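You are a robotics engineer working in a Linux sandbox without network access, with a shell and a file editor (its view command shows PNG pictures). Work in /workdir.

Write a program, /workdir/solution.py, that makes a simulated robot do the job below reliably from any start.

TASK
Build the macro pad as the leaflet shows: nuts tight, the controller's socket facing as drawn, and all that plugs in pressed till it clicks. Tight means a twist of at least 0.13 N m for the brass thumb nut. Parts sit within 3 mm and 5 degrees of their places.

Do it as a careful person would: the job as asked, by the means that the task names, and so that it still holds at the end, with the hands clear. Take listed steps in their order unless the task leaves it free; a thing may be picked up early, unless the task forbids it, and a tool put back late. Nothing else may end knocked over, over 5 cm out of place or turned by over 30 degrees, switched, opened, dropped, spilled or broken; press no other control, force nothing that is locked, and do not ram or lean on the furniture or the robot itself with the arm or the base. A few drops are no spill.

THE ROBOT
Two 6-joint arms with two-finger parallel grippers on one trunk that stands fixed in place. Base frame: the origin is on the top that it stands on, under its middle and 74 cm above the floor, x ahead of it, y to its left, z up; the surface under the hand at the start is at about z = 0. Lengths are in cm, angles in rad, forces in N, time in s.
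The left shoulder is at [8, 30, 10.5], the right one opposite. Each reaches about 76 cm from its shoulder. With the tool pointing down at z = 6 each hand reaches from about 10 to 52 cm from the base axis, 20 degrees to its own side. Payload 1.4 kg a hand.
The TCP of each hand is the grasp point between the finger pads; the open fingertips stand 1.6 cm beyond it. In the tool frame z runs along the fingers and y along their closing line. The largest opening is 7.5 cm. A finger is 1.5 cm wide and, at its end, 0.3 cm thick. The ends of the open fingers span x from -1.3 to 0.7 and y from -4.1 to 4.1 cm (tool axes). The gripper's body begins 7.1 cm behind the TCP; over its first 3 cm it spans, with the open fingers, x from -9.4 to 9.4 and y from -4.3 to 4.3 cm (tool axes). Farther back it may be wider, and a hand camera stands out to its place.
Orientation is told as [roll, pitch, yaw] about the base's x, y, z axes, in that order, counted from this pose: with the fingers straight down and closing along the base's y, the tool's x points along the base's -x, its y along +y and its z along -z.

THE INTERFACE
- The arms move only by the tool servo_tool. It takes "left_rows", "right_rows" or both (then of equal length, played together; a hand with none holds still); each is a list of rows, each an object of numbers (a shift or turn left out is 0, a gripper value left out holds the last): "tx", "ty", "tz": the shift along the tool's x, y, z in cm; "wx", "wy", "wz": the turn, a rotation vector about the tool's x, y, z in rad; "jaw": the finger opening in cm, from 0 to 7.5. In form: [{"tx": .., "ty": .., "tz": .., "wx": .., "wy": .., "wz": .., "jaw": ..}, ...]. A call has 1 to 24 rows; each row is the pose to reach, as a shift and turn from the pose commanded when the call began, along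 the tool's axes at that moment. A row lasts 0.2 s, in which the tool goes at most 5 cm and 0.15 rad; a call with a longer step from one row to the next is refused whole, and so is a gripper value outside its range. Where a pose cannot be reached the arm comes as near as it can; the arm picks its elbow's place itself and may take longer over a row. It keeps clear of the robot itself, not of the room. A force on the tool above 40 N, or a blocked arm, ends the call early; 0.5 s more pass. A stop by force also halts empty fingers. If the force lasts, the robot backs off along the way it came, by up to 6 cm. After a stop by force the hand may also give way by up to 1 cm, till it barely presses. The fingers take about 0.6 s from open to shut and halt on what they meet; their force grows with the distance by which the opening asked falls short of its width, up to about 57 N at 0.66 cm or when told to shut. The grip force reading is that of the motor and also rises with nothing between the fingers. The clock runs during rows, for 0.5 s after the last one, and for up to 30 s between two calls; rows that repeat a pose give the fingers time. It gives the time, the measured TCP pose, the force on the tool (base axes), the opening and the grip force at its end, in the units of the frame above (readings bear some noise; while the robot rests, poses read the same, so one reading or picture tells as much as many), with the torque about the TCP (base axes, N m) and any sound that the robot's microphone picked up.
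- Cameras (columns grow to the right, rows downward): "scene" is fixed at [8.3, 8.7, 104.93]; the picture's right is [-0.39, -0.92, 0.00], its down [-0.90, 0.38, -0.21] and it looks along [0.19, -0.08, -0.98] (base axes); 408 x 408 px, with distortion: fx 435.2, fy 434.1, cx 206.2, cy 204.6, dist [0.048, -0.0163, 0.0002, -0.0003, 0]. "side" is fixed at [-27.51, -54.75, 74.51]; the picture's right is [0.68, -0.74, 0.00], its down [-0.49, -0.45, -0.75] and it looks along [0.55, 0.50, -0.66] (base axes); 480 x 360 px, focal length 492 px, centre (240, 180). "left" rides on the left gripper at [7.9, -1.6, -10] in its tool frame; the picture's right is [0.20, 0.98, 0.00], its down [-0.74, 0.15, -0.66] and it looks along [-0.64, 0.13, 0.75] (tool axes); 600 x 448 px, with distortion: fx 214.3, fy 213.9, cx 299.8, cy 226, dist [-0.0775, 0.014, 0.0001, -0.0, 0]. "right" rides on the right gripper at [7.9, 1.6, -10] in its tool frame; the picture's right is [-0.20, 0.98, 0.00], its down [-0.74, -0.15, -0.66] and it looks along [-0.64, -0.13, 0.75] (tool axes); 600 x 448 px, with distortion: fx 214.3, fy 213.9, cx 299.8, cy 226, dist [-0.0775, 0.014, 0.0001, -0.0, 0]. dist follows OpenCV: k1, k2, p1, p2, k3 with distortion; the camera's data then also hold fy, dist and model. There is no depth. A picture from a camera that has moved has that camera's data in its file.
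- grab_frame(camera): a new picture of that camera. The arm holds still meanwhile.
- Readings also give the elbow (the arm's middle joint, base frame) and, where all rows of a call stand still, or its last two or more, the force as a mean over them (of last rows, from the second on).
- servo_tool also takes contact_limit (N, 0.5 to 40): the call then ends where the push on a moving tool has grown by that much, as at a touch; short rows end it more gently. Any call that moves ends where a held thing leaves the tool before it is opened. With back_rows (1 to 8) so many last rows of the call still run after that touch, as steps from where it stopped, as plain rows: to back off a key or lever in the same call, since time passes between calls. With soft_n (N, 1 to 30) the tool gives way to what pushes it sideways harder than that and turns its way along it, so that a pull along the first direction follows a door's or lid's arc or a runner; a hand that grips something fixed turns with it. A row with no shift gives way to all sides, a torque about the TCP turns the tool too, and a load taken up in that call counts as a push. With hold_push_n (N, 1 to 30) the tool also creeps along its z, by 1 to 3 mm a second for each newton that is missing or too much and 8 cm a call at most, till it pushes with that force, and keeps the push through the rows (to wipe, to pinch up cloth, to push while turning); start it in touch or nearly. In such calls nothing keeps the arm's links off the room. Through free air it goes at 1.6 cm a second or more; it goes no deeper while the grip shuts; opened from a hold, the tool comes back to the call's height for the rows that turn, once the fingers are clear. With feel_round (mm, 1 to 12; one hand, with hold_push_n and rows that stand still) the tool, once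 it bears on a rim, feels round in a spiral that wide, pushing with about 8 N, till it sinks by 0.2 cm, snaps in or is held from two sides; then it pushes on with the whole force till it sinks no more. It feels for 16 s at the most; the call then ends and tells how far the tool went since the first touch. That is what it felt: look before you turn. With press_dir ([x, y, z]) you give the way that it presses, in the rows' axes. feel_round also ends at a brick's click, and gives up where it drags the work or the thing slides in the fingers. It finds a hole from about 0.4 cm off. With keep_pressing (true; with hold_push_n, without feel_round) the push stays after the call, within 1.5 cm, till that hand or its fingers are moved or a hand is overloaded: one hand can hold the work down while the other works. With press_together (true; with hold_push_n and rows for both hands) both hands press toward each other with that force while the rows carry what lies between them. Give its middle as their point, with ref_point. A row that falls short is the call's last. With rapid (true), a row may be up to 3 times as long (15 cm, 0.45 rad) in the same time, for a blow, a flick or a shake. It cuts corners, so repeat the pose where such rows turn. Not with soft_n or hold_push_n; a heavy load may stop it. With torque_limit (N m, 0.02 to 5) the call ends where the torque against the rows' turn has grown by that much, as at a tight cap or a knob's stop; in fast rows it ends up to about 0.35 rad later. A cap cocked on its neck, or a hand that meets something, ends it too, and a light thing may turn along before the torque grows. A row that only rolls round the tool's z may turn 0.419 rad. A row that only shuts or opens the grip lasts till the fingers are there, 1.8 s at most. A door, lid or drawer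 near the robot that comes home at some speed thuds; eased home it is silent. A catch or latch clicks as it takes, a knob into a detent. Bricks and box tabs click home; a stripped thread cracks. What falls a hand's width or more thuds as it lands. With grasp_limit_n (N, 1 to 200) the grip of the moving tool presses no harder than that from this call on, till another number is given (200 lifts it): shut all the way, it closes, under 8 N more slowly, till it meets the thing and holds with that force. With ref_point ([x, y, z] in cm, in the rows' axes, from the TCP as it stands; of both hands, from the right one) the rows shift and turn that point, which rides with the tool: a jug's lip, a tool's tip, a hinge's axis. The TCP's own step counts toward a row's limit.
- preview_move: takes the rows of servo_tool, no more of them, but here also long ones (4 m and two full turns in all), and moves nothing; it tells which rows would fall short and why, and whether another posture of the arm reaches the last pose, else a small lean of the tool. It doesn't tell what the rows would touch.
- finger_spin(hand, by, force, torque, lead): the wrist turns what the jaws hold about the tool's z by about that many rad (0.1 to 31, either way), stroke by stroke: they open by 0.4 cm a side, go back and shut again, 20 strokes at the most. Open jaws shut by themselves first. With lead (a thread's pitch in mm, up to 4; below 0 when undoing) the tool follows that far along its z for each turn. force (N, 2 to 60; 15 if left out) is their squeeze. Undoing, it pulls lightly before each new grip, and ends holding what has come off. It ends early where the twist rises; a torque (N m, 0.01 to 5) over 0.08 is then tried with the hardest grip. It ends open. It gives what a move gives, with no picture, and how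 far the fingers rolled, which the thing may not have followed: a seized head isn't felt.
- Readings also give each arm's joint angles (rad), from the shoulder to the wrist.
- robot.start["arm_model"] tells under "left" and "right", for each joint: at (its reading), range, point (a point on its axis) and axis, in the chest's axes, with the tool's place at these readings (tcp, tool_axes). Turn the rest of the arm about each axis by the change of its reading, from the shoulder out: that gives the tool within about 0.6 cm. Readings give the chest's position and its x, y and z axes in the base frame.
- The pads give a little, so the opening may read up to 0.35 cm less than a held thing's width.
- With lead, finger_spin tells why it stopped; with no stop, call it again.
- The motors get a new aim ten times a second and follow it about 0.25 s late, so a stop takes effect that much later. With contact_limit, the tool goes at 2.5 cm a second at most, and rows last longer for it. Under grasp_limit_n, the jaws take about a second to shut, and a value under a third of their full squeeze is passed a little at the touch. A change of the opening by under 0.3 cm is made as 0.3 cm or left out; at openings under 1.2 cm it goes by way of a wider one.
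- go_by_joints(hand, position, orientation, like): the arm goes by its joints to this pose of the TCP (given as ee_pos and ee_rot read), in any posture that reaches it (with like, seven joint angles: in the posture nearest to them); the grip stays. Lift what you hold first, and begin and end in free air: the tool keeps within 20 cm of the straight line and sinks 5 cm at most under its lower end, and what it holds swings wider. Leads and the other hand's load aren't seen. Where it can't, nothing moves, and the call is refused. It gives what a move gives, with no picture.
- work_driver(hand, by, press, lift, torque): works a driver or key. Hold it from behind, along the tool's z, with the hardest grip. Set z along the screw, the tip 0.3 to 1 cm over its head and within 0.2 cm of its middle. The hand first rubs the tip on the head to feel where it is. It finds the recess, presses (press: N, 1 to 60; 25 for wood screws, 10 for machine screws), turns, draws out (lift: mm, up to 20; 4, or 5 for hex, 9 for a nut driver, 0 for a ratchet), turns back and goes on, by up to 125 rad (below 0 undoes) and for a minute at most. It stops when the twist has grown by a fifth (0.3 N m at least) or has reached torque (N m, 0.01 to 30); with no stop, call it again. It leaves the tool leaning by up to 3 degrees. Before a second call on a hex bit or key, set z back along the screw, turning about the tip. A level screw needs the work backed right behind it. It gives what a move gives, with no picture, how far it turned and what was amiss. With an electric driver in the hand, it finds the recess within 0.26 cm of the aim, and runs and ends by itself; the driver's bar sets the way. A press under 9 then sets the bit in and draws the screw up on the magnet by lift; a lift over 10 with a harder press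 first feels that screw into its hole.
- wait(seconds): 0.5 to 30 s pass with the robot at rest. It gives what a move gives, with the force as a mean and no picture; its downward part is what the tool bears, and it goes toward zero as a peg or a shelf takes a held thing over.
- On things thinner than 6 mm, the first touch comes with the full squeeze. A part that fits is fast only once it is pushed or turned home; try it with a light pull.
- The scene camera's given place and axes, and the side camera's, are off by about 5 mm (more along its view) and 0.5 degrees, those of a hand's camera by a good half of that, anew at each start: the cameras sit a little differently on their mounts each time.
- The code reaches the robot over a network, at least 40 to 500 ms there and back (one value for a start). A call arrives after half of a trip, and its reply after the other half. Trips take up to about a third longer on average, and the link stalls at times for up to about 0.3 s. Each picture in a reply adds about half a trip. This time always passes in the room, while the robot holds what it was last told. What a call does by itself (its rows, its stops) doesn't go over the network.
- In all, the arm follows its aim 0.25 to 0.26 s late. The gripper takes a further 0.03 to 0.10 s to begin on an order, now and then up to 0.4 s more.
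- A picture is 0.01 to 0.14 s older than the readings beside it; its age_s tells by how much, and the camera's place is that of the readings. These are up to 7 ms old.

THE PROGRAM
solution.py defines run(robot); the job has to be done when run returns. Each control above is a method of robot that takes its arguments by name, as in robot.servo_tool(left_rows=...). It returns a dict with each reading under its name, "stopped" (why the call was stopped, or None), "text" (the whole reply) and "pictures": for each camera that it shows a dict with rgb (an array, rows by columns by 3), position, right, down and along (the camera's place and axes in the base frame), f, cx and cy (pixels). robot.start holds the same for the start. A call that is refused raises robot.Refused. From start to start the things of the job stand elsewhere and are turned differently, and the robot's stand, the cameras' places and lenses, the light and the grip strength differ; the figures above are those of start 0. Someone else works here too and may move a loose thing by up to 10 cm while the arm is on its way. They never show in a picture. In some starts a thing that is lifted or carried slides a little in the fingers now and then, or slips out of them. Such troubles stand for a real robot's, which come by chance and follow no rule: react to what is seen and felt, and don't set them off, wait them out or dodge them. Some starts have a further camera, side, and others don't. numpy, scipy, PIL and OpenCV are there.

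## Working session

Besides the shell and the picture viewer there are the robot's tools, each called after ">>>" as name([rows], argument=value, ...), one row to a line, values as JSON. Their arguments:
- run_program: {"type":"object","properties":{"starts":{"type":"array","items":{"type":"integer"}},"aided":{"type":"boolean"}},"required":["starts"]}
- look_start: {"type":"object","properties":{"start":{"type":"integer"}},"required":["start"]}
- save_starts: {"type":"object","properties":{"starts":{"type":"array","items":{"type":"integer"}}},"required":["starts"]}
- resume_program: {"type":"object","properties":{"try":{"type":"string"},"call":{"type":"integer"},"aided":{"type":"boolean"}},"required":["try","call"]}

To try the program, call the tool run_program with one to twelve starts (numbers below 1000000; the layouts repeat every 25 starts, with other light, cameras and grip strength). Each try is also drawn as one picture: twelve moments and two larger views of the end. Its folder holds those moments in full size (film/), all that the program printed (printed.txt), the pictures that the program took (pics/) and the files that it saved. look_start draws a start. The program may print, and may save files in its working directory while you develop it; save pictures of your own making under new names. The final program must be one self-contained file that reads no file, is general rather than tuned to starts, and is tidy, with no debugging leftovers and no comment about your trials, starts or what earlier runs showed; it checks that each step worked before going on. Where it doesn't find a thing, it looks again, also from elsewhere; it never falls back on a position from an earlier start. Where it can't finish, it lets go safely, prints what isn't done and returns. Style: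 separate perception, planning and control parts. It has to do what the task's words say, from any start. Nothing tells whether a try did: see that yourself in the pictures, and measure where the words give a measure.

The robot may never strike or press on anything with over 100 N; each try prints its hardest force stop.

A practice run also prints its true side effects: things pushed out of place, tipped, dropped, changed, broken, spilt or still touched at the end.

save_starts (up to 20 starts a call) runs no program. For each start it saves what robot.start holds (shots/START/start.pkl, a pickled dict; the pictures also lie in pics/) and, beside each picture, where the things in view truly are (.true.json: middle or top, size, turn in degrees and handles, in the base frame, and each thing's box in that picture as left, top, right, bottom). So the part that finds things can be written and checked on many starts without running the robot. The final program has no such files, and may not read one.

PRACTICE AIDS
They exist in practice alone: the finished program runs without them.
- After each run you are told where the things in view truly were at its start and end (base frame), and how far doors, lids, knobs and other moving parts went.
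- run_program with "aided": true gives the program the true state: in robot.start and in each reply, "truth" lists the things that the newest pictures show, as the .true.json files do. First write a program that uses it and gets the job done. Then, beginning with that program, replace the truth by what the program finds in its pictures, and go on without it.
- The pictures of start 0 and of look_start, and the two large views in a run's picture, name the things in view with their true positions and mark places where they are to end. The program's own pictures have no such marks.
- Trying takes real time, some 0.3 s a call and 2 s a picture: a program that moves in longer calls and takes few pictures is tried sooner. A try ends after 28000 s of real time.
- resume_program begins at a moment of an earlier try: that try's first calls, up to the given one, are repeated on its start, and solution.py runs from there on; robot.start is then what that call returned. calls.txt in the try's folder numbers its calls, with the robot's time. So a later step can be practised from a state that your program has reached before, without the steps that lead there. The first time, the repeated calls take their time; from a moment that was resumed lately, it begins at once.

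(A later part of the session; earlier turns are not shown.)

```bash
cd /workdir; ls runs; cat runs/*_start4/log.txt
```

```text
003_start0
004_start0
005_start0
006_start0
007_start0
008_start0
008_start4
008_start7
left -75.0 True [ 0.9   0.21  1.7   1.43  1.72 -0.63] [-0.004  0.009 -0.007  0.001 -0.008  0.006]
left -75.0 True [ 1.03 -0.05  1.98  1.26  1.82 -1.36] [ 0.007 -0.005  0.003  0.006  0.006 -0.005]
left -75.0 True [ 0.79  0.34  1.46  1.34  1.57 -0.76] [ 0.002 -0.013  0.011 -0.012  0.007 -0.003]
left -75.0 True [ 0.27 -0.08  2.01  1.42  1.71 -0.56] [-0.006  0.008 -0.007  0.006 -0.004 -0.009]
right -75.0 True [ 0.2   0.21  1.7   1.43  1.72 -0.63] [-0.007  0.011 -0.002 -0.01  -0.008 -0.007]
right -75.0 True [-0.36 -0.05  1.98  1.26  1.82 -1.36] [-0.001 -0.011 -0.007  0.016  0.008  0.002]
right -75.0 True [ 0.9   0.21  1.7   1.43  1.72 -0.63] [ 0.006 -0.013  0.021 -0.011  0.006  0.003]
right -75.0 True [-0.92 -0.33  2.2   1.36  1.81 -1.21] [ 0.019  0.009 -0.007  0.003 -0.002  0.023]
right -75.0 True [ 0.33 -0.05  1.98  1.26  1.82 -1.36] [ 0.011 -0.01   0.014  0.005 -0.002  0.013]
right -75.0 True [ 1.03 -0.05  1.98  1.26  1.82 -1.36] [-0.007  0.004 -0.006 -0.    -0.004 -0.007]
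right -75.0 True [-0.44  0.23  1.67  1.27  1.82 -1.44] [ 0.002 -0.008 -0.001  0.     0.002 -0.001]
right -75.0 True [-0.57 -0.33  2.2   1.36  1.81 -1.21] [ 0.009  0.006  0.001 -0.006  0.003  0.002]
right -75.0 True [ 0.77 -0.08  2.01  1.42  1.44  0.56] [-0.007  0.006 -0.007 -0.004  0.002 -0.003]
right -75.0 True [-0.01 -0.05  1.98  1.26  1.82 -1.36] [-0.003  0.007 -0.005  0.011 -0.007 -0.002]
right -75.0 True [ 0.68 -0.05  1.98  1.26  1.82 -1.36] [ 0.001 -0.011  0.011 -0.001  0.003  0.003]
right -75.0 True [-1.06 -0.05  1.98  1.26  1.82 -1.36] [ 0.006 -0.006  0.007 -0.002 -0.002  0.007]
right -75.0 True [-0.71 -0.05  1.98  1.26  1.82 -1.36] [-0.01  -0.001  0.004 -0.005 -0.004 -0.007]
right -75.0 True [ 0.48 -0.33  2.2   1.36  1.81 -1.21] [-0.001 -0.004 -0.    -0.002  0.    -0.004]
right -75.0 True [ 1.38 -0.05  1.98  1.26  1.82 -1.36] [-0.002 -0.003  0.005  0.006 -0.008  0.003]
right -75.0 True [ 1.66 -0.4   2.18  1.36  1.57 -1.44] [-0.001  0.017 -0.018  0.     0.009 -0.004]
```

```bash
cd /workdir && ls -la && wc -l src/*.py && cat solution.py
```

```text
total 116
drwxr-xr-x  9 agent agent  4096 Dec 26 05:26 .
drwxr-xr-x 22 root  root   4096 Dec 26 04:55 ..
drwxr-xr-x  2 agent agent  4096 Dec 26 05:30 __pycache__
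-rwxr-xr-x  1 agent agent    72 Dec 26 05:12 build.sh
-rw-r--r--  1 agent agent  1064 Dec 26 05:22 col.py
-rw-r--r--  1 agent agent  2130 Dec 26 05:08 dev.py
-rw-r--r--  1 agent agent  1297 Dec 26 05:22 fing.py
-rw-r--r--  1 agent agent   756 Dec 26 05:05 leaf.py
-rw-r--r--  1 agent agent 27156 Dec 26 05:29 lib.py
drwxr-xr-x  2 agent agent  4096 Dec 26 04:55 pics
drwxr-xr-x 10 agent agent  4096 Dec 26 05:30 runs
drwxr-xr-x 30 agent agent  4096 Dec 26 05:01 shots
-rw-r--r--  1 agent agent  1004 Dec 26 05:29 solution.py
drwxr-xr-x  2 agent agent  4096 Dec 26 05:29 src
drwxr-xr-x  3 agent agent  4096 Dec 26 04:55 start0
-rw-r--r--  1 agent agent  2390 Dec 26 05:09 study1.py
-rw-r--r--  1 agent agent  5699 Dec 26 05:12 study2.py
-rw-r--r--  1 agent agent  2556 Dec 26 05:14 study3.py
-rw-r--r--  1 agent agent   539 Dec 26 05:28 t.py
-rw-r--r--  1 agent agent  1000 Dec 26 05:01 tab.py
drwxr-xr-x  2 agent agent  4096 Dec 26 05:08 v
    9 src/00_head.py
   87 src/10_geometry.py
  155 src/20_kinematics.py
  192 src/30_view.py
  104 src/50_room.py
   82 src/60_arm.py
  629 total
import sys; sys.path.insert(0,'/workdir')
from lib import *
import pickle,time
def run(robot):
    R,Lf=Arm(robot,'right'),Arm(robot,'left'); R.other,Lf.other=Lf,R
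    room=Room(); sv=Survey(room); t0=time.time()
    views=[a.view_of(robot.start['pictures'][a.side]) for a in (R,Lf)]
    for v in views: sv.add(v)
    g=sv.grid; log=open('log.txt','w')
    for arm,want,gain in ((Lf,(g.x>2)&(g.x<56)&(g.y>0)&(g.y<28),14),(R,(g.x>1)&(g.x<56)&(g.y<8),9)):
        for k in range(16):
            room.table_end=table_end(views)
            q=sv.next_posture(arm,views[0].lens,want,gain)
            if q is None: break
            ok=arm.follow(arm.sweep_to(q)); v=arm.look(); views.append(v); sv.add(v)
            print(arm.side,room.table_end,ok,np.round(q,2),np.round(arm.joints-q,3),file=log)
        if arm is Lf: arm.follow(arm.sweep_to(arm.chain.solve(tool_pose([26,38,12],.4))))
    for v in views: v.forget()
    pickle.dump(views,open('views.pkl','wb')); print(len(views),round(time.time()-t0))
```

```bash
cd /workdir && cat src/00_head.py src/10_geometry.py src/20_kinematics.py
```

```text
"""Builds the macro pad of the leaflet.  Lengths are in cm, angles in rad."""
import functools
import itertools
import math

import cv2
import numpy as np
from scipy.spatial.transform import Rotation

# ================================================================ geometry

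UP = np.array([0.0, 0.0, 1.0])
TOOL_DOWN = np.diag([-1.0, 1.0, -1.0])


def norm(v):
    return math.sqrt(np.dot(v, v))


def cross(a, b):
    return np.array([a[1] * b[2] - a[2] * b[1], a[2] * b[0] - a[0] * b[2], a[0] * b[1] - a[1] * b[0]])


def unit(v):
    return v / np.maximum(np.linalg.norm(v, axis=-1, keepdims=True), 1e-12)


def rotation(vector):
    return cv2.Rodrigues(np.asarray(vector, float))[0]


def turn_vector(matrix):
    return Rotation.from_matrix(matrix[:3, :3]).as_rotvec()


def pose(rot=np.eye(3), shift=(0, 0, 0)):
    out = np.eye(4)
    out[:3, :3], out[:3, 3] = rot, shift
    return out


def shifted(x=0.0, y=0.0, z=0.0):
    return pose(shift=(x, y, z))


def flat_pose(x=0.0, y=0.0, z=0.0, yaw=0.0):
    return pose(rotation(UP * yaw), (x, y, z))


def twisted(twist):
    """The pose given by a shift and a rotation vector."""
    return pose(rotation(twist[3:]), twist[:3])


def twist_of(frame):
    return np.r_[frame[:3, 3], turn_vector(frame)]


def inverse(frame):
    return pose(frame[:3, :3].T, -frame[:3, :3].T @ frame[:3, 3])


def adjoint(frame):
    """Takes a small motion (shift, turn) from a frame's axes to its parent's."""
    turn, out = frame[:3, :3], np.zeros((6, 6))
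    out[:3, :3] = out[3:, 3:] = turn
    out[:3, 3:] = np.cross(frame[:3, 3], turn.T).T
    return out


def carry(frame, points):
    return np.asarray(points, float) @ frame[:3, :3].T + frame[:3, 3]


def yaw_of(frame):
    return math.atan2(frame[1, 0], frame[0, 0])


def tilt_of(frame):
    return math.acos(np.clip(frame[2, 2], -1, 1))


def wrapped(angle, period=2 * math.pi):
    return (angle + period / 2) % period - period / 2


def tool_pose(position, yaw=0.0, pitch=0.0):
    return pose(rotation(UP * yaw) @ rotation([0, pitch, 0]) @ TOOL_DOWN, position)


def blend(start, end, share):
    """The pose a share of the way from one pose to another."""
    turn = rotation(share * turn_vector(start[:3, :3].T @ end[:3, :3]))
    return pose(start[:3, :3] @ turn, start[:3, 3] + share * (end[:3, 3] - start[:3, 3]))


# ================================================================ arm model

JOINTS = [0, 1, 3, 4, 5, 6]      # the third of the seven readings is a dummy


def angle_about(axis, start, end):
    start, end = start - axis * (axis @ start), end - axis * (axis @ end)
    return math.atan2(axis @ cross(start, end), start @ end)


class Chain:
    """Forward and inverse kinematics of one arm as its motors tell them."""

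    def __init__(self, model, chest):
        self.rest = np.array(model["at"])[JOINTS]
        self.limits = np.array(model["range"])[JOINTS]
        self.axes = unit(np.array(model["axis"])[JOINTS])
        self.points = np.array(model["point"])[JOINTS] + chest
        axes = Rotation.from_matrix(np.array(model["tool_axes"]).T).as_matrix()
        self.tool = pose(axes, np.array(model["tcp"]) + chest)
        self.wrist = self.points[5] + self.axes[5] * (self.axes[5] @ (self.points[4] - self.points[5]))
        self.foot = self.points[0][:2]

    def forward(self, joints):
        """The tool's pose, and each joint's axis and a point on it."""
        frame, axes, points = np.eye(4), [], []
        for axis, point, angle in zip(self.axes, self.points, joints - self.rest):
            axes.append(frame[:3, :3] @ axis)
            points.append(carry(frame, point))
            turn = rotation(axis * angle)
            frame = frame @ pose(turn, point - turn @ point)
        return frame @ self.tool, np.array(axes), np.array(points)

    def solve(self, target):
        """The elbow-up joint angles for a tool pose, limits aside; None if it is too far."""
        swing, hinge, _, _, nod, roll = self.axes
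        base, shoulder, elbow, knuckle = self.points[:4]
        motion = target @ inverse(self.tool)
        wrist = carry(motion, self.wrist)
        q1 = angle_about(swing, self.wrist - base, wrist - base)
        back = rotation(-q1 * swing)
        wrist, turn = base + back @ (wrist - base), back @ motion[:3, :3]
        side = hinge @ cross(nod, roll)
        q5 = (math.asin(np.clip(hinge @ turn @ roll, -1, 1)) - math.asin(hinge @ roll)) * np.sign(side)
        pitch = angle_about(hinge, rotation(q5 * nod) @ roll, turn @ roll)
        q6 = angle_about(roll, nod, rotation(-q5 * nod) @ rotation(-pitch * hinge) @ turn @ nod)
        span = wrist + rotation(pitch * hinge) @ (knuckle - self.wrist) - shoulder
        upper, fore = elbow - shoulder, knuckle - elbow
        cosine = (span @ span - upper @ upper - fore @ fore) / (2 * norm(upper) * norm(fore))
        if abs(cosine) > 1:
            return None
        q3 = math.acos(cosine) - angle_about(hinge, upper, fore)
        q2 = angle_about(hinge, upper + rotation(q3 * hinge) @ fore, span)
        joints = self.rest + [q1, q2, q3, pitch - q2 - q3, q5, q6]
        joints[[0, 5]] = wrapped(joints[[0, 5]])
        return joints

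    def slack(self, joints):
        """How far each joint is from the nearer end of its range."""
        return np.minimum(joints - self.limits[:, 0], self.limits[:, 1] - joints)

    def sweep(self, start, end, share):
        """A pose on the way between two postures: round the arm's foot, at an even height."""
        ends = [self.forward(q)[0][:3, 3] for q in (start, end)]
        frame = self.forward(start + share * (end - start))[0]
        reach = [norm(p[:2] - self.foot) for p in ends]
        outward = unit(frame[:2, 3] - self.foot)
        frame[:2, 3] = self.foot + outward * (reach[0] + share * (reach[1] - reach[0]))
        frame[2, 3] = ends[0][2] + share * (ends[1][2] - ends[0][2])
        return frame


class Body:
    """Where a hand and its camera truly are: the motors' readings with the errors found in pictures.

    The errors are, six numbers each: the arm's footing, the joints' zeros, the joints' sag and
    the camera's mount.
    """

    SPREAD = np.r_[[0.5] * 3, [0.02] * 3, [0.02] * 4, 0.03, 0.06, [0.002] * 6, [0.3] * 3, [0.005] * 3]
    MASSES = (1.0, 1.0, 0.5, 0.9)     # upper arm, forearm, wrist, hand (kg, roughly)

    def __init__(self, side, start):
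        self.side = side
        self.chain = Chain(start["arm_model"][side], np.array(start["chest position"]))
        picture = start["pictures"][side]
        axes = Rotation.from_matrix(np.c_[picture["right"], picture["down"], picture["along"]])
        self.mount = inverse(read_pose(start, side)) @ pose(axes.as_matrix(), picture["position"])
        self.errors = np.zeros(len(self.SPREAD))
        self.finger_shift = np.zeros(3)      # the fingers as the camera sees them, from where they should be

    def loads(self, joints):
        """The weight's torque on each joint (N m)."""
        tool, axes, points = self.chain.forward(joints)
        middles = [(points[1] + points[2]) / 2, (points[2] + points[3]) / 2, points[4], carry(tool, [-3, 0, -10])]
        torques = np.zeros(6)
        for last, middle, mass in zip((1, 2, 4, 5), middles, self.MASSES):
            torques[:last + 1] += (np.cross(middle - points, -UP * mass * 0.098) * axes).sum(1)[:last + 1]
        return torques

    def footing(self):
        foot = shifted(*self.chain.foot)
        return foot @ twisted(self.errors[:6]) @ inverse(foot)

    def camera_in_hand(self):
        """The camera in the frame of the hand, whose origin is the grasp point between the pads."""
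        return shifted(*-self.finger_shift) @ self.mount

    def _hand_on_wrist(self):
        return twisted(self.errors[18:]) @ shifted(*self.finger_shift)

    def hand(self, joints):
        """The hand's true pose at these joint readings."""
        bent = joints + self.errors[6:12] + self.errors[12:18] * self.loads(joints)
        return self.footing() @ self.chain.forward(bent)[0] @ self._hand_on_wrist()

    def joints_for(self, hand, exact=True):
        """The joint readings at which the hand has this true pose; None if it is too far."""
        bent = self.chain.solve(inverse(self.footing()) @ hand @ inverse(self._hand_on_wrist()))
        if bent is None:
            return None
        joints = bent - self.errors[6:12]
        return joints - self.errors[12:18] * self.loads(joints) if exact else joints

    def arm_balls(self, joints):
        """Balls (x, y, z, radius) that fill the arm from its foot to its forearm."""
        _, _, points = self.chain.forward(joints + self.errors[6:12])
        foot = np.r_[self.chain.foot, 3.0]
        links = ((foot, points[1], 3, 4.4), (points[1], points[2], 8, 3.8), (points[2], points[3], 8, 3.8))
        return np.array([np.r_[a + (b - a) * share, radius] for a, b, count, radius in links
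                         for share in np.linspace(0, 1, count)])

    def hand_balls(self, joints):
        """Balls that fill the wrist, the gripper's body and the camera."""
        tool, _, points = self.chain.forward(joints + self.errors[6:12])
        lens = self.mount[:3, 3]
        local = [(-4.4, y, -9.5, 3.0) for y in (-3, 3)] + [(-7, y, -8.5, 2.0) for y in (-3.5, 3.5)]
        local += [(-1.5, y, -7.5, 1.8) for y in (-4.5, 4.5)] + [(-4.4, 0, z, 3.6) for z in (-12, -16)]
        local += [(*(lens + [0.3, 0, -0.8]), 2.0), (4, lens[1], -12.5, 1.6), (1, lens[1], -14, 1.6)]
        local = np.array(local, float)
        local[:, :3] = carry(tool, local[:, :3])
        return np.vstack([local, np.r_[points[4], 4.2], np.r_[points[3], 4.2], np.r_[(points[3] + points[4]) / 2, 4.2]])

    def error_twists(self, joints):
        """How each error moves the camera: one column each, a shift at the origin and a turn."""
        tool, axes, points = self.chain.forward(joints + self.errors[6:12])
        hinges = np.vstack([np.cross(points, axes).T, axes.T])
        return np.hstack([adjoint(shifted(*self.chain.foot)), hinges, hinges * self.loads(joints), adjoint(tool)])


def read_pose(reply, side):
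    turn = Rotation.from_euler("xyz", reply[side + "_ee_rot"]).as_matrix()
    return pose(turn @ TOOL_DOWN, reply[side + "_ee_pos"])
```

```bash
cd /workdir && cat src/30_view.py src/50_room.py src/60_arm.py; cat dev.py
```

```text
# ================================================================ perception: pictures

TABLE_RGB = np.array([95.0, 105.0, 115.0])      # every picture is balanced to give the table this colour

ROUND = np.linspace(0, 2 * math.pi, 16, endpoint=False)

# A finger, as corners of slices across it: x from, x to, thickness, z.
FINGER_SLICES = ((-0.6, 0.45, 0.28, 1.6), (-2.4, 0.45, 0.85, -0.9), (-6.0, 0.6, 2.6, -5.3), (-7.0, 0.6, 2.6, -7.0))


def finger_corners(opening, side):
    return np.array([(x, side * (opening / 2 + y), z) for far, near, thick, z in FINGER_SLICES
                     for x in (far, near) for y in (0, thick)])


def box_corners(xs, ys, zs):
    return np.array([(x, y, z) for x in xs for y in ys for z in zs], float)


class Lens:
    def __init__(self, picture):
        self.focal = np.array([picture["f"], picture.get("fy", picture["f"])])
        self.middle = np.array([picture["cx"], picture["cy"]])
        self.bend = np.array(picture.get("dist", [0.0] * 5))[:2]
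        self.height, self.width = picture["rgb"].shape[:2]

    def _stretch(self, flat):
        square = np.minimum((flat * flat).sum(-1, keepdims=True), 4.0)
        return 1 + self.bend[0] * square + self.bend[1] * square ** 2

    def project(self, points):
        """Pixels of points in the camera's frame; what lies behind it lands far outside."""
        flat = points[..., :2] / np.maximum(points[..., 2:], 1e-2)
        return flat * self._stretch(flat) * self.focal + self.middle

    def rays(self, pixels):
        bent = (np.asarray(pixels, float) - self.middle) / self.focal
        flat = bent
        for _ in range(8):
            flat = bent / self._stretch(flat)
        return np.concatenate([flat, np.ones_like(flat[..., :1])], -1)


def sample(image, pixels, method=cv2.INTER_LINEAR, border=cv2.BORDER_REPLICATE):
    """The image's values at pixels of any array shape."""
    grid = np.clip(pixels, -1e4, 1e4).astype(np.float32)
    shape = grid.shape[:-1]
    if grid.ndim != 3:
        grid = grid.reshape(-1, 1, 2)
    return cv2.remap(image, grid, None, method, borderMode=border).reshape(shape + image.shape[2:])


def tones(rgb):
    """Brightness, warmth (red over blue) and greenness, as logarithms; the table's are all 0."""
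    r, g, b = np.moveaxis(np.log((rgb + 10) / (TABLE_RGB + 10).astype(np.float32)), -1, 0)
    return np.stack([(r + g + b) / 3, r - b, g - (r + b) / 2], -1)


def fill_hull(image, pixels, value):
    if len(pixels) > 2:
        corners = np.round(np.clip(pixels, -2000, 2000) * 8).astype(np.int32)
        cv2.fillConvexPoly(image, cv2.convexHull(corners), value, shift=3)


def beside_gripper(lens, body, opening):
    """The pixels of a hand's camera that its own gripper leaves free."""
    to_camera = inverse(body.camera_in_hand())
    solids = [box_corners((-8, -0.1), (-4.7, 4.7), (-6.9, -9.5)), box_corners((-8, -1), (-4, 4), (-9, -15))]
    for side in (-1, 1):
        corners = finger_corners(opening, side)
        solids += [corners[i:i + 8] for i in (0, 4, 8)]
    free = np.ones((lens.height, lens.width), np.uint8)
    for corners in solids:
        fill_hull(free, lens.project(carry(to_camera, corners)), 0)
    return free


class View:
    """A picture of a hand's camera, with the arm's state when it was taken."""

    def __init__(self, picture, body, joints, opening, robot_balls=(), last_table=TABLE_RGB):
        self.body, self.joints, self.opening = body, joints, opening
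        self.lens = Lens(picture)
        self.raw = picture["rgb"]
        self.update()
        self.free = beside_gripper(self.lens, body, opening)
        self._hide(robot_balls)
        self.table = self._table_colour(last_table)

    def update(self):
        """Takes up the arm's latest calibration."""
        self.hand = self.body.hand(self.joints)
        self.camera = self.hand @ self.body.camera_in_hand()

    def _hide(self, balls):
        for ball in balls:
            middle = carry(inverse(self.camera), ball[:3])
            if middle[2] > 0.3 * ball[3] and norm(middle) > 1.2 * ball[3]:
                first = unit(cross(middle, [1.0, 0.1, 0]))
                second = unit(cross(middle, first))
                rim = middle + ball[3] * (np.outer(np.cos(ROUND), first) + np.outer(np.sin(ROUND), second))
                fill_hull(self.free, self.lens.project(rim[rim[:, 2] > 0.5]), 0)

    def _table_colour(self, last):
        small = cv2.resize(self.raw, None, fx=0.25, fy=0.25, interpolation=cv2.INTER_AREA).astype(float) + 1
        rgb = small[cv2.resize(self.free, small.shape[1::-1], interpolation=cv2.INTER_NEAREST) > 0]
        blue = np.log(rgb[:, 2] / rgb[:, 0])
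        green = np.log(rgb[:, 1]) - np.log(rgb[:, 0] * rgb[:, 2]) / 2
        like = (blue > 0.07) & (blue < 0.42) & (np.abs(green - 0.01) < 0.07) & (rgb[:, 1] > 45)
        if like.mean() < 0.08:
            return last
        counts, bins = np.histogram(blue[like], np.arange(0.07, 0.43, 0.01))
        usual = bins[np.convolve(counts, np.ones(5), "same").argmax()] + 0.005
        return np.median(rgb[like & (np.abs(blue - usual) < 0.03)], 0)

    def rgb(self):
        return cv2.GaussianBlur(self.raw.astype(np.float32), (0, 0), 0.7) * (TABLE_RGB / self.table).astype(np.float32)

    def tones(self):
        return tones(cv2.GaussianBlur(self.rgb, (0, 0), 0.7))

    def clearance(self):
        """Each pixel's distance from the gripper and from the picture's border."""
        framed = cv2.copyMakeBorder(self.free, 1, 1, 1, 1, cv2.BORDER_CONSTANT, value=0)
        return cv2.distanceTransform(framed, cv2.DIST_L2, 3)[1:-1, 1:-1]

    def forget(self):
        """Frees the working copies of the picture; they are made again when needed."""
        for name in ("rgb", "tones", "clearance"):
            self.__dict__.pop(name, None)

    def project(self, points):
        return self.lens.project(carry(inverse(self.camera), points))

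    def shows(self, pixels, margin=2.0):
        return sample(self.clearance, pixels, cv2.INTER_NEAREST, cv2.BORDER_CONSTANT) > margin

    def on_plane(self, pixels, height):
        """Where the rays through these pixels meet a level plane; far away if they do not."""
        rays, eye = self.lens.rays(pixels) @ self.camera[:3, :3].T, self.camera[:3, 3]
        return eye + rays * (height - eye[2]) / np.minimum(rays[..., 2:], -1e-3)

    def sharpness(self, points):
        return level_sharpness(self.lens, self.camera, points)


def level_sharpness(lens, camera, points):
    """Pixels per cm with which a camera sees a level surface at these points."""
    local = carry(inverse(camera), points)
    return lens.focal[0] * np.sqrt(np.abs(camera[2, 3] - points[..., 2]) / np.maximum(local[..., 2], 1.0) ** 3)


def table_like(tone):
    """Bare table, shadows included."""
    light, warm, green = np.moveaxis(tone, -1, 0)
    return (np.abs(warm) < 0.085) & (np.abs(green) < 0.055) & (light > -0.6) & (light < 0.4)


class Grid:
    """Cells over the table; rows run along x, columns along y."""

    def __init__(self, step, xs=(-8, 64), ys=(-100, 50)):
        self.step, self.corner = step, np.array([xs[0], ys[0]], float)
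        self.x, self.y = np.meshgrid(np.arange(*xs, step), np.arange(*ys, step), indexing="ij")
        self.shape = self.x.shape

    def points(self, height):
        return np.stack([self.x, self.y, np.full(self.shape, float(height))], -1)

    def pixels(self, points):
        return ((np.asarray(points)[..., :2] - self.corner) / self.step)[..., ::-1]

    def place(self, pixels):
        return np.asarray(pixels, float)[..., ::-1] * self.step + self.corner


def mosaic(views, grid, height):
    """The views' colours on a level plane, each cell from the view that shows it best, and how well."""
    points = grid.points(height)
    rgb, best = np.zeros(grid.shape + (3,), np.float32), np.zeros(grid.shape, np.float32)
    for view in views:
        pixels = view.project(points)
        worth = view.sharpness(points) * view.shows(pixels, 4)
        worth *= (view.camera[2, 3] - height) / np.linalg.norm(points - view.camera[:3, 3], axis=-1)
        better = worth > best
        rgb[better], best[better] = sample(view.rgb, pixels)[better], worth[better]
    return rgb, best


# ================================================================ planning: obstacles

# The trunk between the arms, as balls (x, y, z, radius).
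MAST = np.array([(0, 0, 0, 6.2), (0, 0, 3.5, 6.2), (0, 0, 8, 4.8), (0, 0, 12, 3.8)]
                + [(-0.25 * (z - 12), 0, z, 3.4) for z in range(16, 50, 4)], float)


class Room:
    """What the arms have to keep clear of, besides the things on the table."""

    def __init__(self):
        self.table_end = -40.0       # y of the table's right edge; other furniture stands beyond it
        self.leaflets = [(47.0, -200.0, 200.0)]      # x of the foot, y from, y to

    def margin(self, balls):
        """The least gap between these balls and the furniture, the leaflets and the trunk."""
        x, y, z, radius = balls.T
        gaps = [y - radius - (self.table_end - 3.0), ball_gaps(balls, MAST)]
        for foot, low, high in self.leaflets:
            front = (foot - x) * math.sin(LEAFLET_SLOPE) + z * math.cos(LEAFLET_SLOPE)
            beside = np.maximum(low - y, y - high)
            gaps.append(np.where((front > 0) & (beside > 0), np.hypot(front, beside), np.maximum(front, beside)) - radius)
        return min(gap.min() for gap in gaps)


LEAFLET_SLOPE = 1.08


def ball_gaps(first, second):
    return np.linalg.norm(first[:, None, :3] - second[:, :3], axis=-1) - first[:, None, 3] - second[:, 3]


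def posture_margin(room, arm, joints, extra=()):
    """The least gap of an arm in this posture to the room, to itself and to the other arm."""
    body = arm.body
    links, hand = body.arm_balls(joints), body.hand_balls(joints)
    tool = body.chain.forward(joints + body.errors[6:12])[0]
    fingers = np.c_[carry(tool, [(-0.3, y, 0.6) for y in (-3, 3)] + [(-2, y, -3) for y in (-3.5, 3.5)]), [1, 1, 2.2, 2.2]]
    moving = np.vstack([hand, fingers] + [np.c_[carry(tool, e[:, :3]), e[:, 3]] for e in extra])
    whole = np.vstack([moving, links[11:]])
    return min(room.margin(whole), ball_gaps(np.delete(moving, [len(hand) - 3, len(hand) - 1], 0), links[:10]).min(),
               ball_gaps(whole, arm.other.balls()).min() - 1.0)


class Survey:
    """Chooses the places to look from, so that the table is seen twice and from many postures."""

    GOOD = 4.5      # pixels per cm

    def __init__(self, room):
        self.room, self.grid = room, Grid(2.0)
        self.points = self.grid.points(0.5)
        self.seen = np.zeros(self.grid.shape)
        self.candidates = {}

    def _cover(self, lens, camera, clear):
        pixels = lens.project(carry(inverse(camera), self.points))
        steep = camera[2, 3] / np.linalg.norm(self.points - camera[:3, 3], axis=-1)
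        return clear(pixels) & (level_sharpness(lens, camera, self.points) * steep > self.GOOD)

    def add(self, view):
        self.seen += self._cover(view.lens, view.camera, lambda pixels: view.shows(pixels, 12))

    def _prepare(self, arm, lens):
        free = cv2.erode(beside_gripper(lens, arm.body, WIDE_OPEN), np.ones((25, 25)), borderValue=0)
        found = []
        for reach, bearing, turn, pitch in itertools.product(
                (17, 25, 33, 39), np.radians(np.arange(-100, 101, 20)), (-1.7, -0.85, 0, 0.85, 1.7), (0.25, 0)):
            spot = arm.chain.foot + reach * np.array([math.cos(bearing), math.sin(bearing)])
            joints = arm.chain.solve(tool_pose([*spot, 11.5], bearing + turn, pitch))
            if joints is not None and arm.chain.slack(joints).min() > 0.06:
                camera = arm.body.hand(joints) @ arm.body.camera_in_hand()
                cover = self._cover(lens, camera, lambda p: sample(free, p, cv2.INTER_NEAREST, cv2.BORDER_CONSTANT) > 0)
                found.append((joints, cover))
        return found

    def next_posture(self, arm, lens, wanted, least_gain):
        """The posture that shows most of the wanted cells still unseen; None if none is worth it."""
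        if arm.side not in self.candidates:
            self.candidates[arm.side] = self._prepare(arm, lens)
        need = np.select([self.seen == 0, self.seen == 1], [1.0, 0.3]) * wanted
        need *= (self.grid.y > self.room.table_end) & (np.hypot(self.grid.x, self.grid.y) > 7)
        options = self.candidates[arm.side]
        gains = np.array([need[cover].sum() for _, cover in options])
        effort = np.array([1 + 0.12 * np.abs(joints - arm.joints).max() for joints, _ in options])
        for index in np.argsort(-gains / effort):
            joints = options[index][0]
            if gains[index] >= least_gain and all(
                    posture_margin(self.room, arm, arm.joints + share * (joints - arm.joints)) > least
                    for share, least in ((1, 3.0), (0.75, 2.0), (0.5, 2.0), (0.25, 1.0))):
                return options.pop(index)[0]
        return None


def table_end(views):
    """The y at which the table ends on the right, as far as it has been seen."""
    grid = Grid(1.0, (0, 48), (-110, -28))
    rgb, worth = mosaic(views, grid, 0.0)
    seen = worth > 0.8
    share = (table_like(tones(rgb)) & seen).sum(0) / np.maximum(seen.sum(0), 8)
    bare = np.convolve(share, np.ones(3) / 3, "same") < 0.15
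    return float(grid.y[0, np.nonzero(bare[:-1])[0].max(initial=0)] + 2)


# ================================================================ control

ROW_KEYS = ("tx", "ty", "tz", "wx", "wy", "wz")
WIDE_OPEN = 7.5


class Trouble(Exception):
    """A step did not work."""


class Arm:
    """One arm, moved to true poses of its hand."""

    def __init__(self, robot, side):
        self.robot, self.side = robot, side
        self.body = Body(side, robot.start)
        self.chain = self.body.chain
        self.table_colour = TABLE_RGB
        self.other = None
        self._note(robot.start)

    def _note(self, reply):
        self.reading = read_pose(reply, self.side)
        joints = self.chain.solve(self.reading)
        self.joints = np.array(reply[self.side + "_joint angles"])[JOINTS] if joints is None else joints
        self.opening = reply[self.side + "_width"]
        self.force = np.array(reply[self.side + "_contact_force"])
        self.reply = reply
        return reply

    @property
    def hand(self):
        return self.body.hand(self.joints)

    def balls(self):
        fingers = carry(self.hand, [(-1, y, z) for y in (-3, 3) for z in (-0.5, -4)])
        return np.vstack([self.body.arm_balls(self.joints), self.body.hand_balls(self.joints), np.c_[fingers, [2.5] * 4]])

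    def view_of(self, picture):
        balls = np.vstack([self.body.arm_balls(self.joints), self.other.balls(), MAST])
        view = View(picture, self.body, self.joints, self.opening, balls, self.table_colour)
        self.table_colour = view.table
        return view

    def look(self):
        return self.view_of(self.robot.grab_frame(camera=self.side)["pictures"][self.side])

    def rows_to(self, readings, jaw=None):
        rows = [dict(zip(ROW_KEYS, twist_of(inverse(self.reading) @ p).tolist())) for p in readings]
        return rows if jaw is None else [dict(row, jaw=float(jaw)) for row in rows]

    def play(self, rows, **options):
        return self._note(self.robot.servo_tool(**{self.side + "_rows": rows}, **options))

    def follow(self, readings, jaw=None, stride=4.0, **options):
        """Moves through poses given as the motors read them; False if the arm was stopped."""
        steps, last = [], self.reading
        for goal in readings:
            gap = twist_of(inverse(last) @ goal)
            count = max(1, math.ceil(max(norm(gap[:3]) / stride, norm(gap[3:]) / 0.14)))
            steps += [blend(last, goal, (i + 1) / count) for i in range(count)]
            last = goal
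        while steps:
            batch, steps = steps[:18], steps[18:]
            if self.play(self.rows_to(batch, jaw), **options)["stopped"]:
                return False
            if steps and norm(self.reading[:3, 3] - batch[-1][:3, 3]) > 0.9:
                return self.follow(steps, jaw, stride, **options) if norm(self.reading[:3, 3] - batch[-1][:3, 3]) < 2 else False
        return True

    def sweep_to(self, joints):
        """Readings along the level sweep from here to a posture."""
        return sweep_path(self.chain, self.joints, joints)


def sweep_path(chain, start, end):
    marks = [chain.sweep(start, end, share) for share in np.linspace(0, 1, 5)]
    gaps = [twist_of(inverse(a) @ b) for a, b in zip(marks, marks[1:])]
    count = max(1, math.ceil(4 * max(max(norm(g[:3]) / 3.6, norm(g[3:]) / 0.125) for g in gaps)))
    return [chain.sweep(start, end, (i + 1) / count) for i in range(count)]


"""development helpers"""
import numpy as np, cv2, json, pickle
from scipy.spatial.transform import Rotation as Rot
R0=np.diag([-1.,1,-1])
def rpy2R(r): return Rot.from_euler('xyz',r).as_matrix()@R0
def R2rpy(R): return Rot.from_matrix(R@R0).as_euler('xyz')
def loadpic(path):
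    j=json.load(open(path+'.json')); j['rgb']=cv2.imread(path+'.png')[:,:,::-1].copy(); return j
def KD(p):
    return np.array([[p['f'],0,p['cx']],[0,p.get('fy',p['f']),p['cy']],[0,0,1.]]), np.array(p.get('dist',[0]*5),float)
def camR(p): return np.array([p['right'],p['down'],p['along']],float).T
def proj(p,X):
    K,D=KD(p); Xc=(np.atleast_2d(X)-np.array(p['position']))@camR(p)
    return cv2.projectPoints(Xc,np.zeros(3),np.zeros(3),K,D)[0].reshape(-1,2)
def ray(p,uv):
    K,D=KD(p); n=cv2.undistortPoints(np.array(uv,float).reshape(-1,1,2),K,D).reshape(-1,2)
    d=np.c_[n,np.ones(len(n))]@camR(p).T; return d/np.linalg.norm(d,axis=1,keepdims=True)
def onplane(p,uv,z=0):
    d=ray(p,uv); o=np.array(p['position']); return o+d*((z-o[2])/d[:,2:3])
def tri(obs):
    A=np.zeros((3,3));b=np.zeros(3)
    for p,uv in obs:
        d=ray(p,uv)[0];M=np.eye(3)-np.outer(d,d);A+=M;b+=M@np.array(p['position'])
    return np.linalg.solve(A,b)
def montage(ims,cols):
    h=max(i.shape[0] for i in ims); w=max(i.shape[1] for i in ims)
    ims=[cv2.copyMakeBorder(i,0,h-i.shape[0],0,w-i.shape[1],cv2.BORDER_CONSTANT) for i in ims]
    while len(ims)%cols: ims.append(np.zeros_like(ims[0]))
    return np.vstack([np.hstack(ims[i:i+cols]) for i in range(0,len(ims),cols)])
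def up(im,s): return cv2.resize(im,None,fx=s,fy=s,interpolation=cv2.INTER_CUBIC)
def ortho(p,c,yaw,w,h,S,z):
    """top view centred on c; image right = direction yaw"""
    ex=np.array([np.cos(yaw),np.sin(yaw),0]); ey=np.array([-np.sin(yaw),np.cos(yaw),0])
    a,b=np.meshgrid((np.arange(int(w*S))-(int(w*S)-1)/2)/S,-(np.arange(int(h*S))-(int(h*S)-1)/2)/S)
    X=np.array([c[0],c[1],z])+a[...,None]*ex+b[...,None]*ey
    uv=proj(p,X.reshape(-1,3)).reshape(*a.shape,2).astype(np.float32)
    return cv2.remap(np.ascontiguousarray(p['rgb'][:,:,::-1]),uv[...,0],uv[...,1],cv2.INTER_CUBIC)
```

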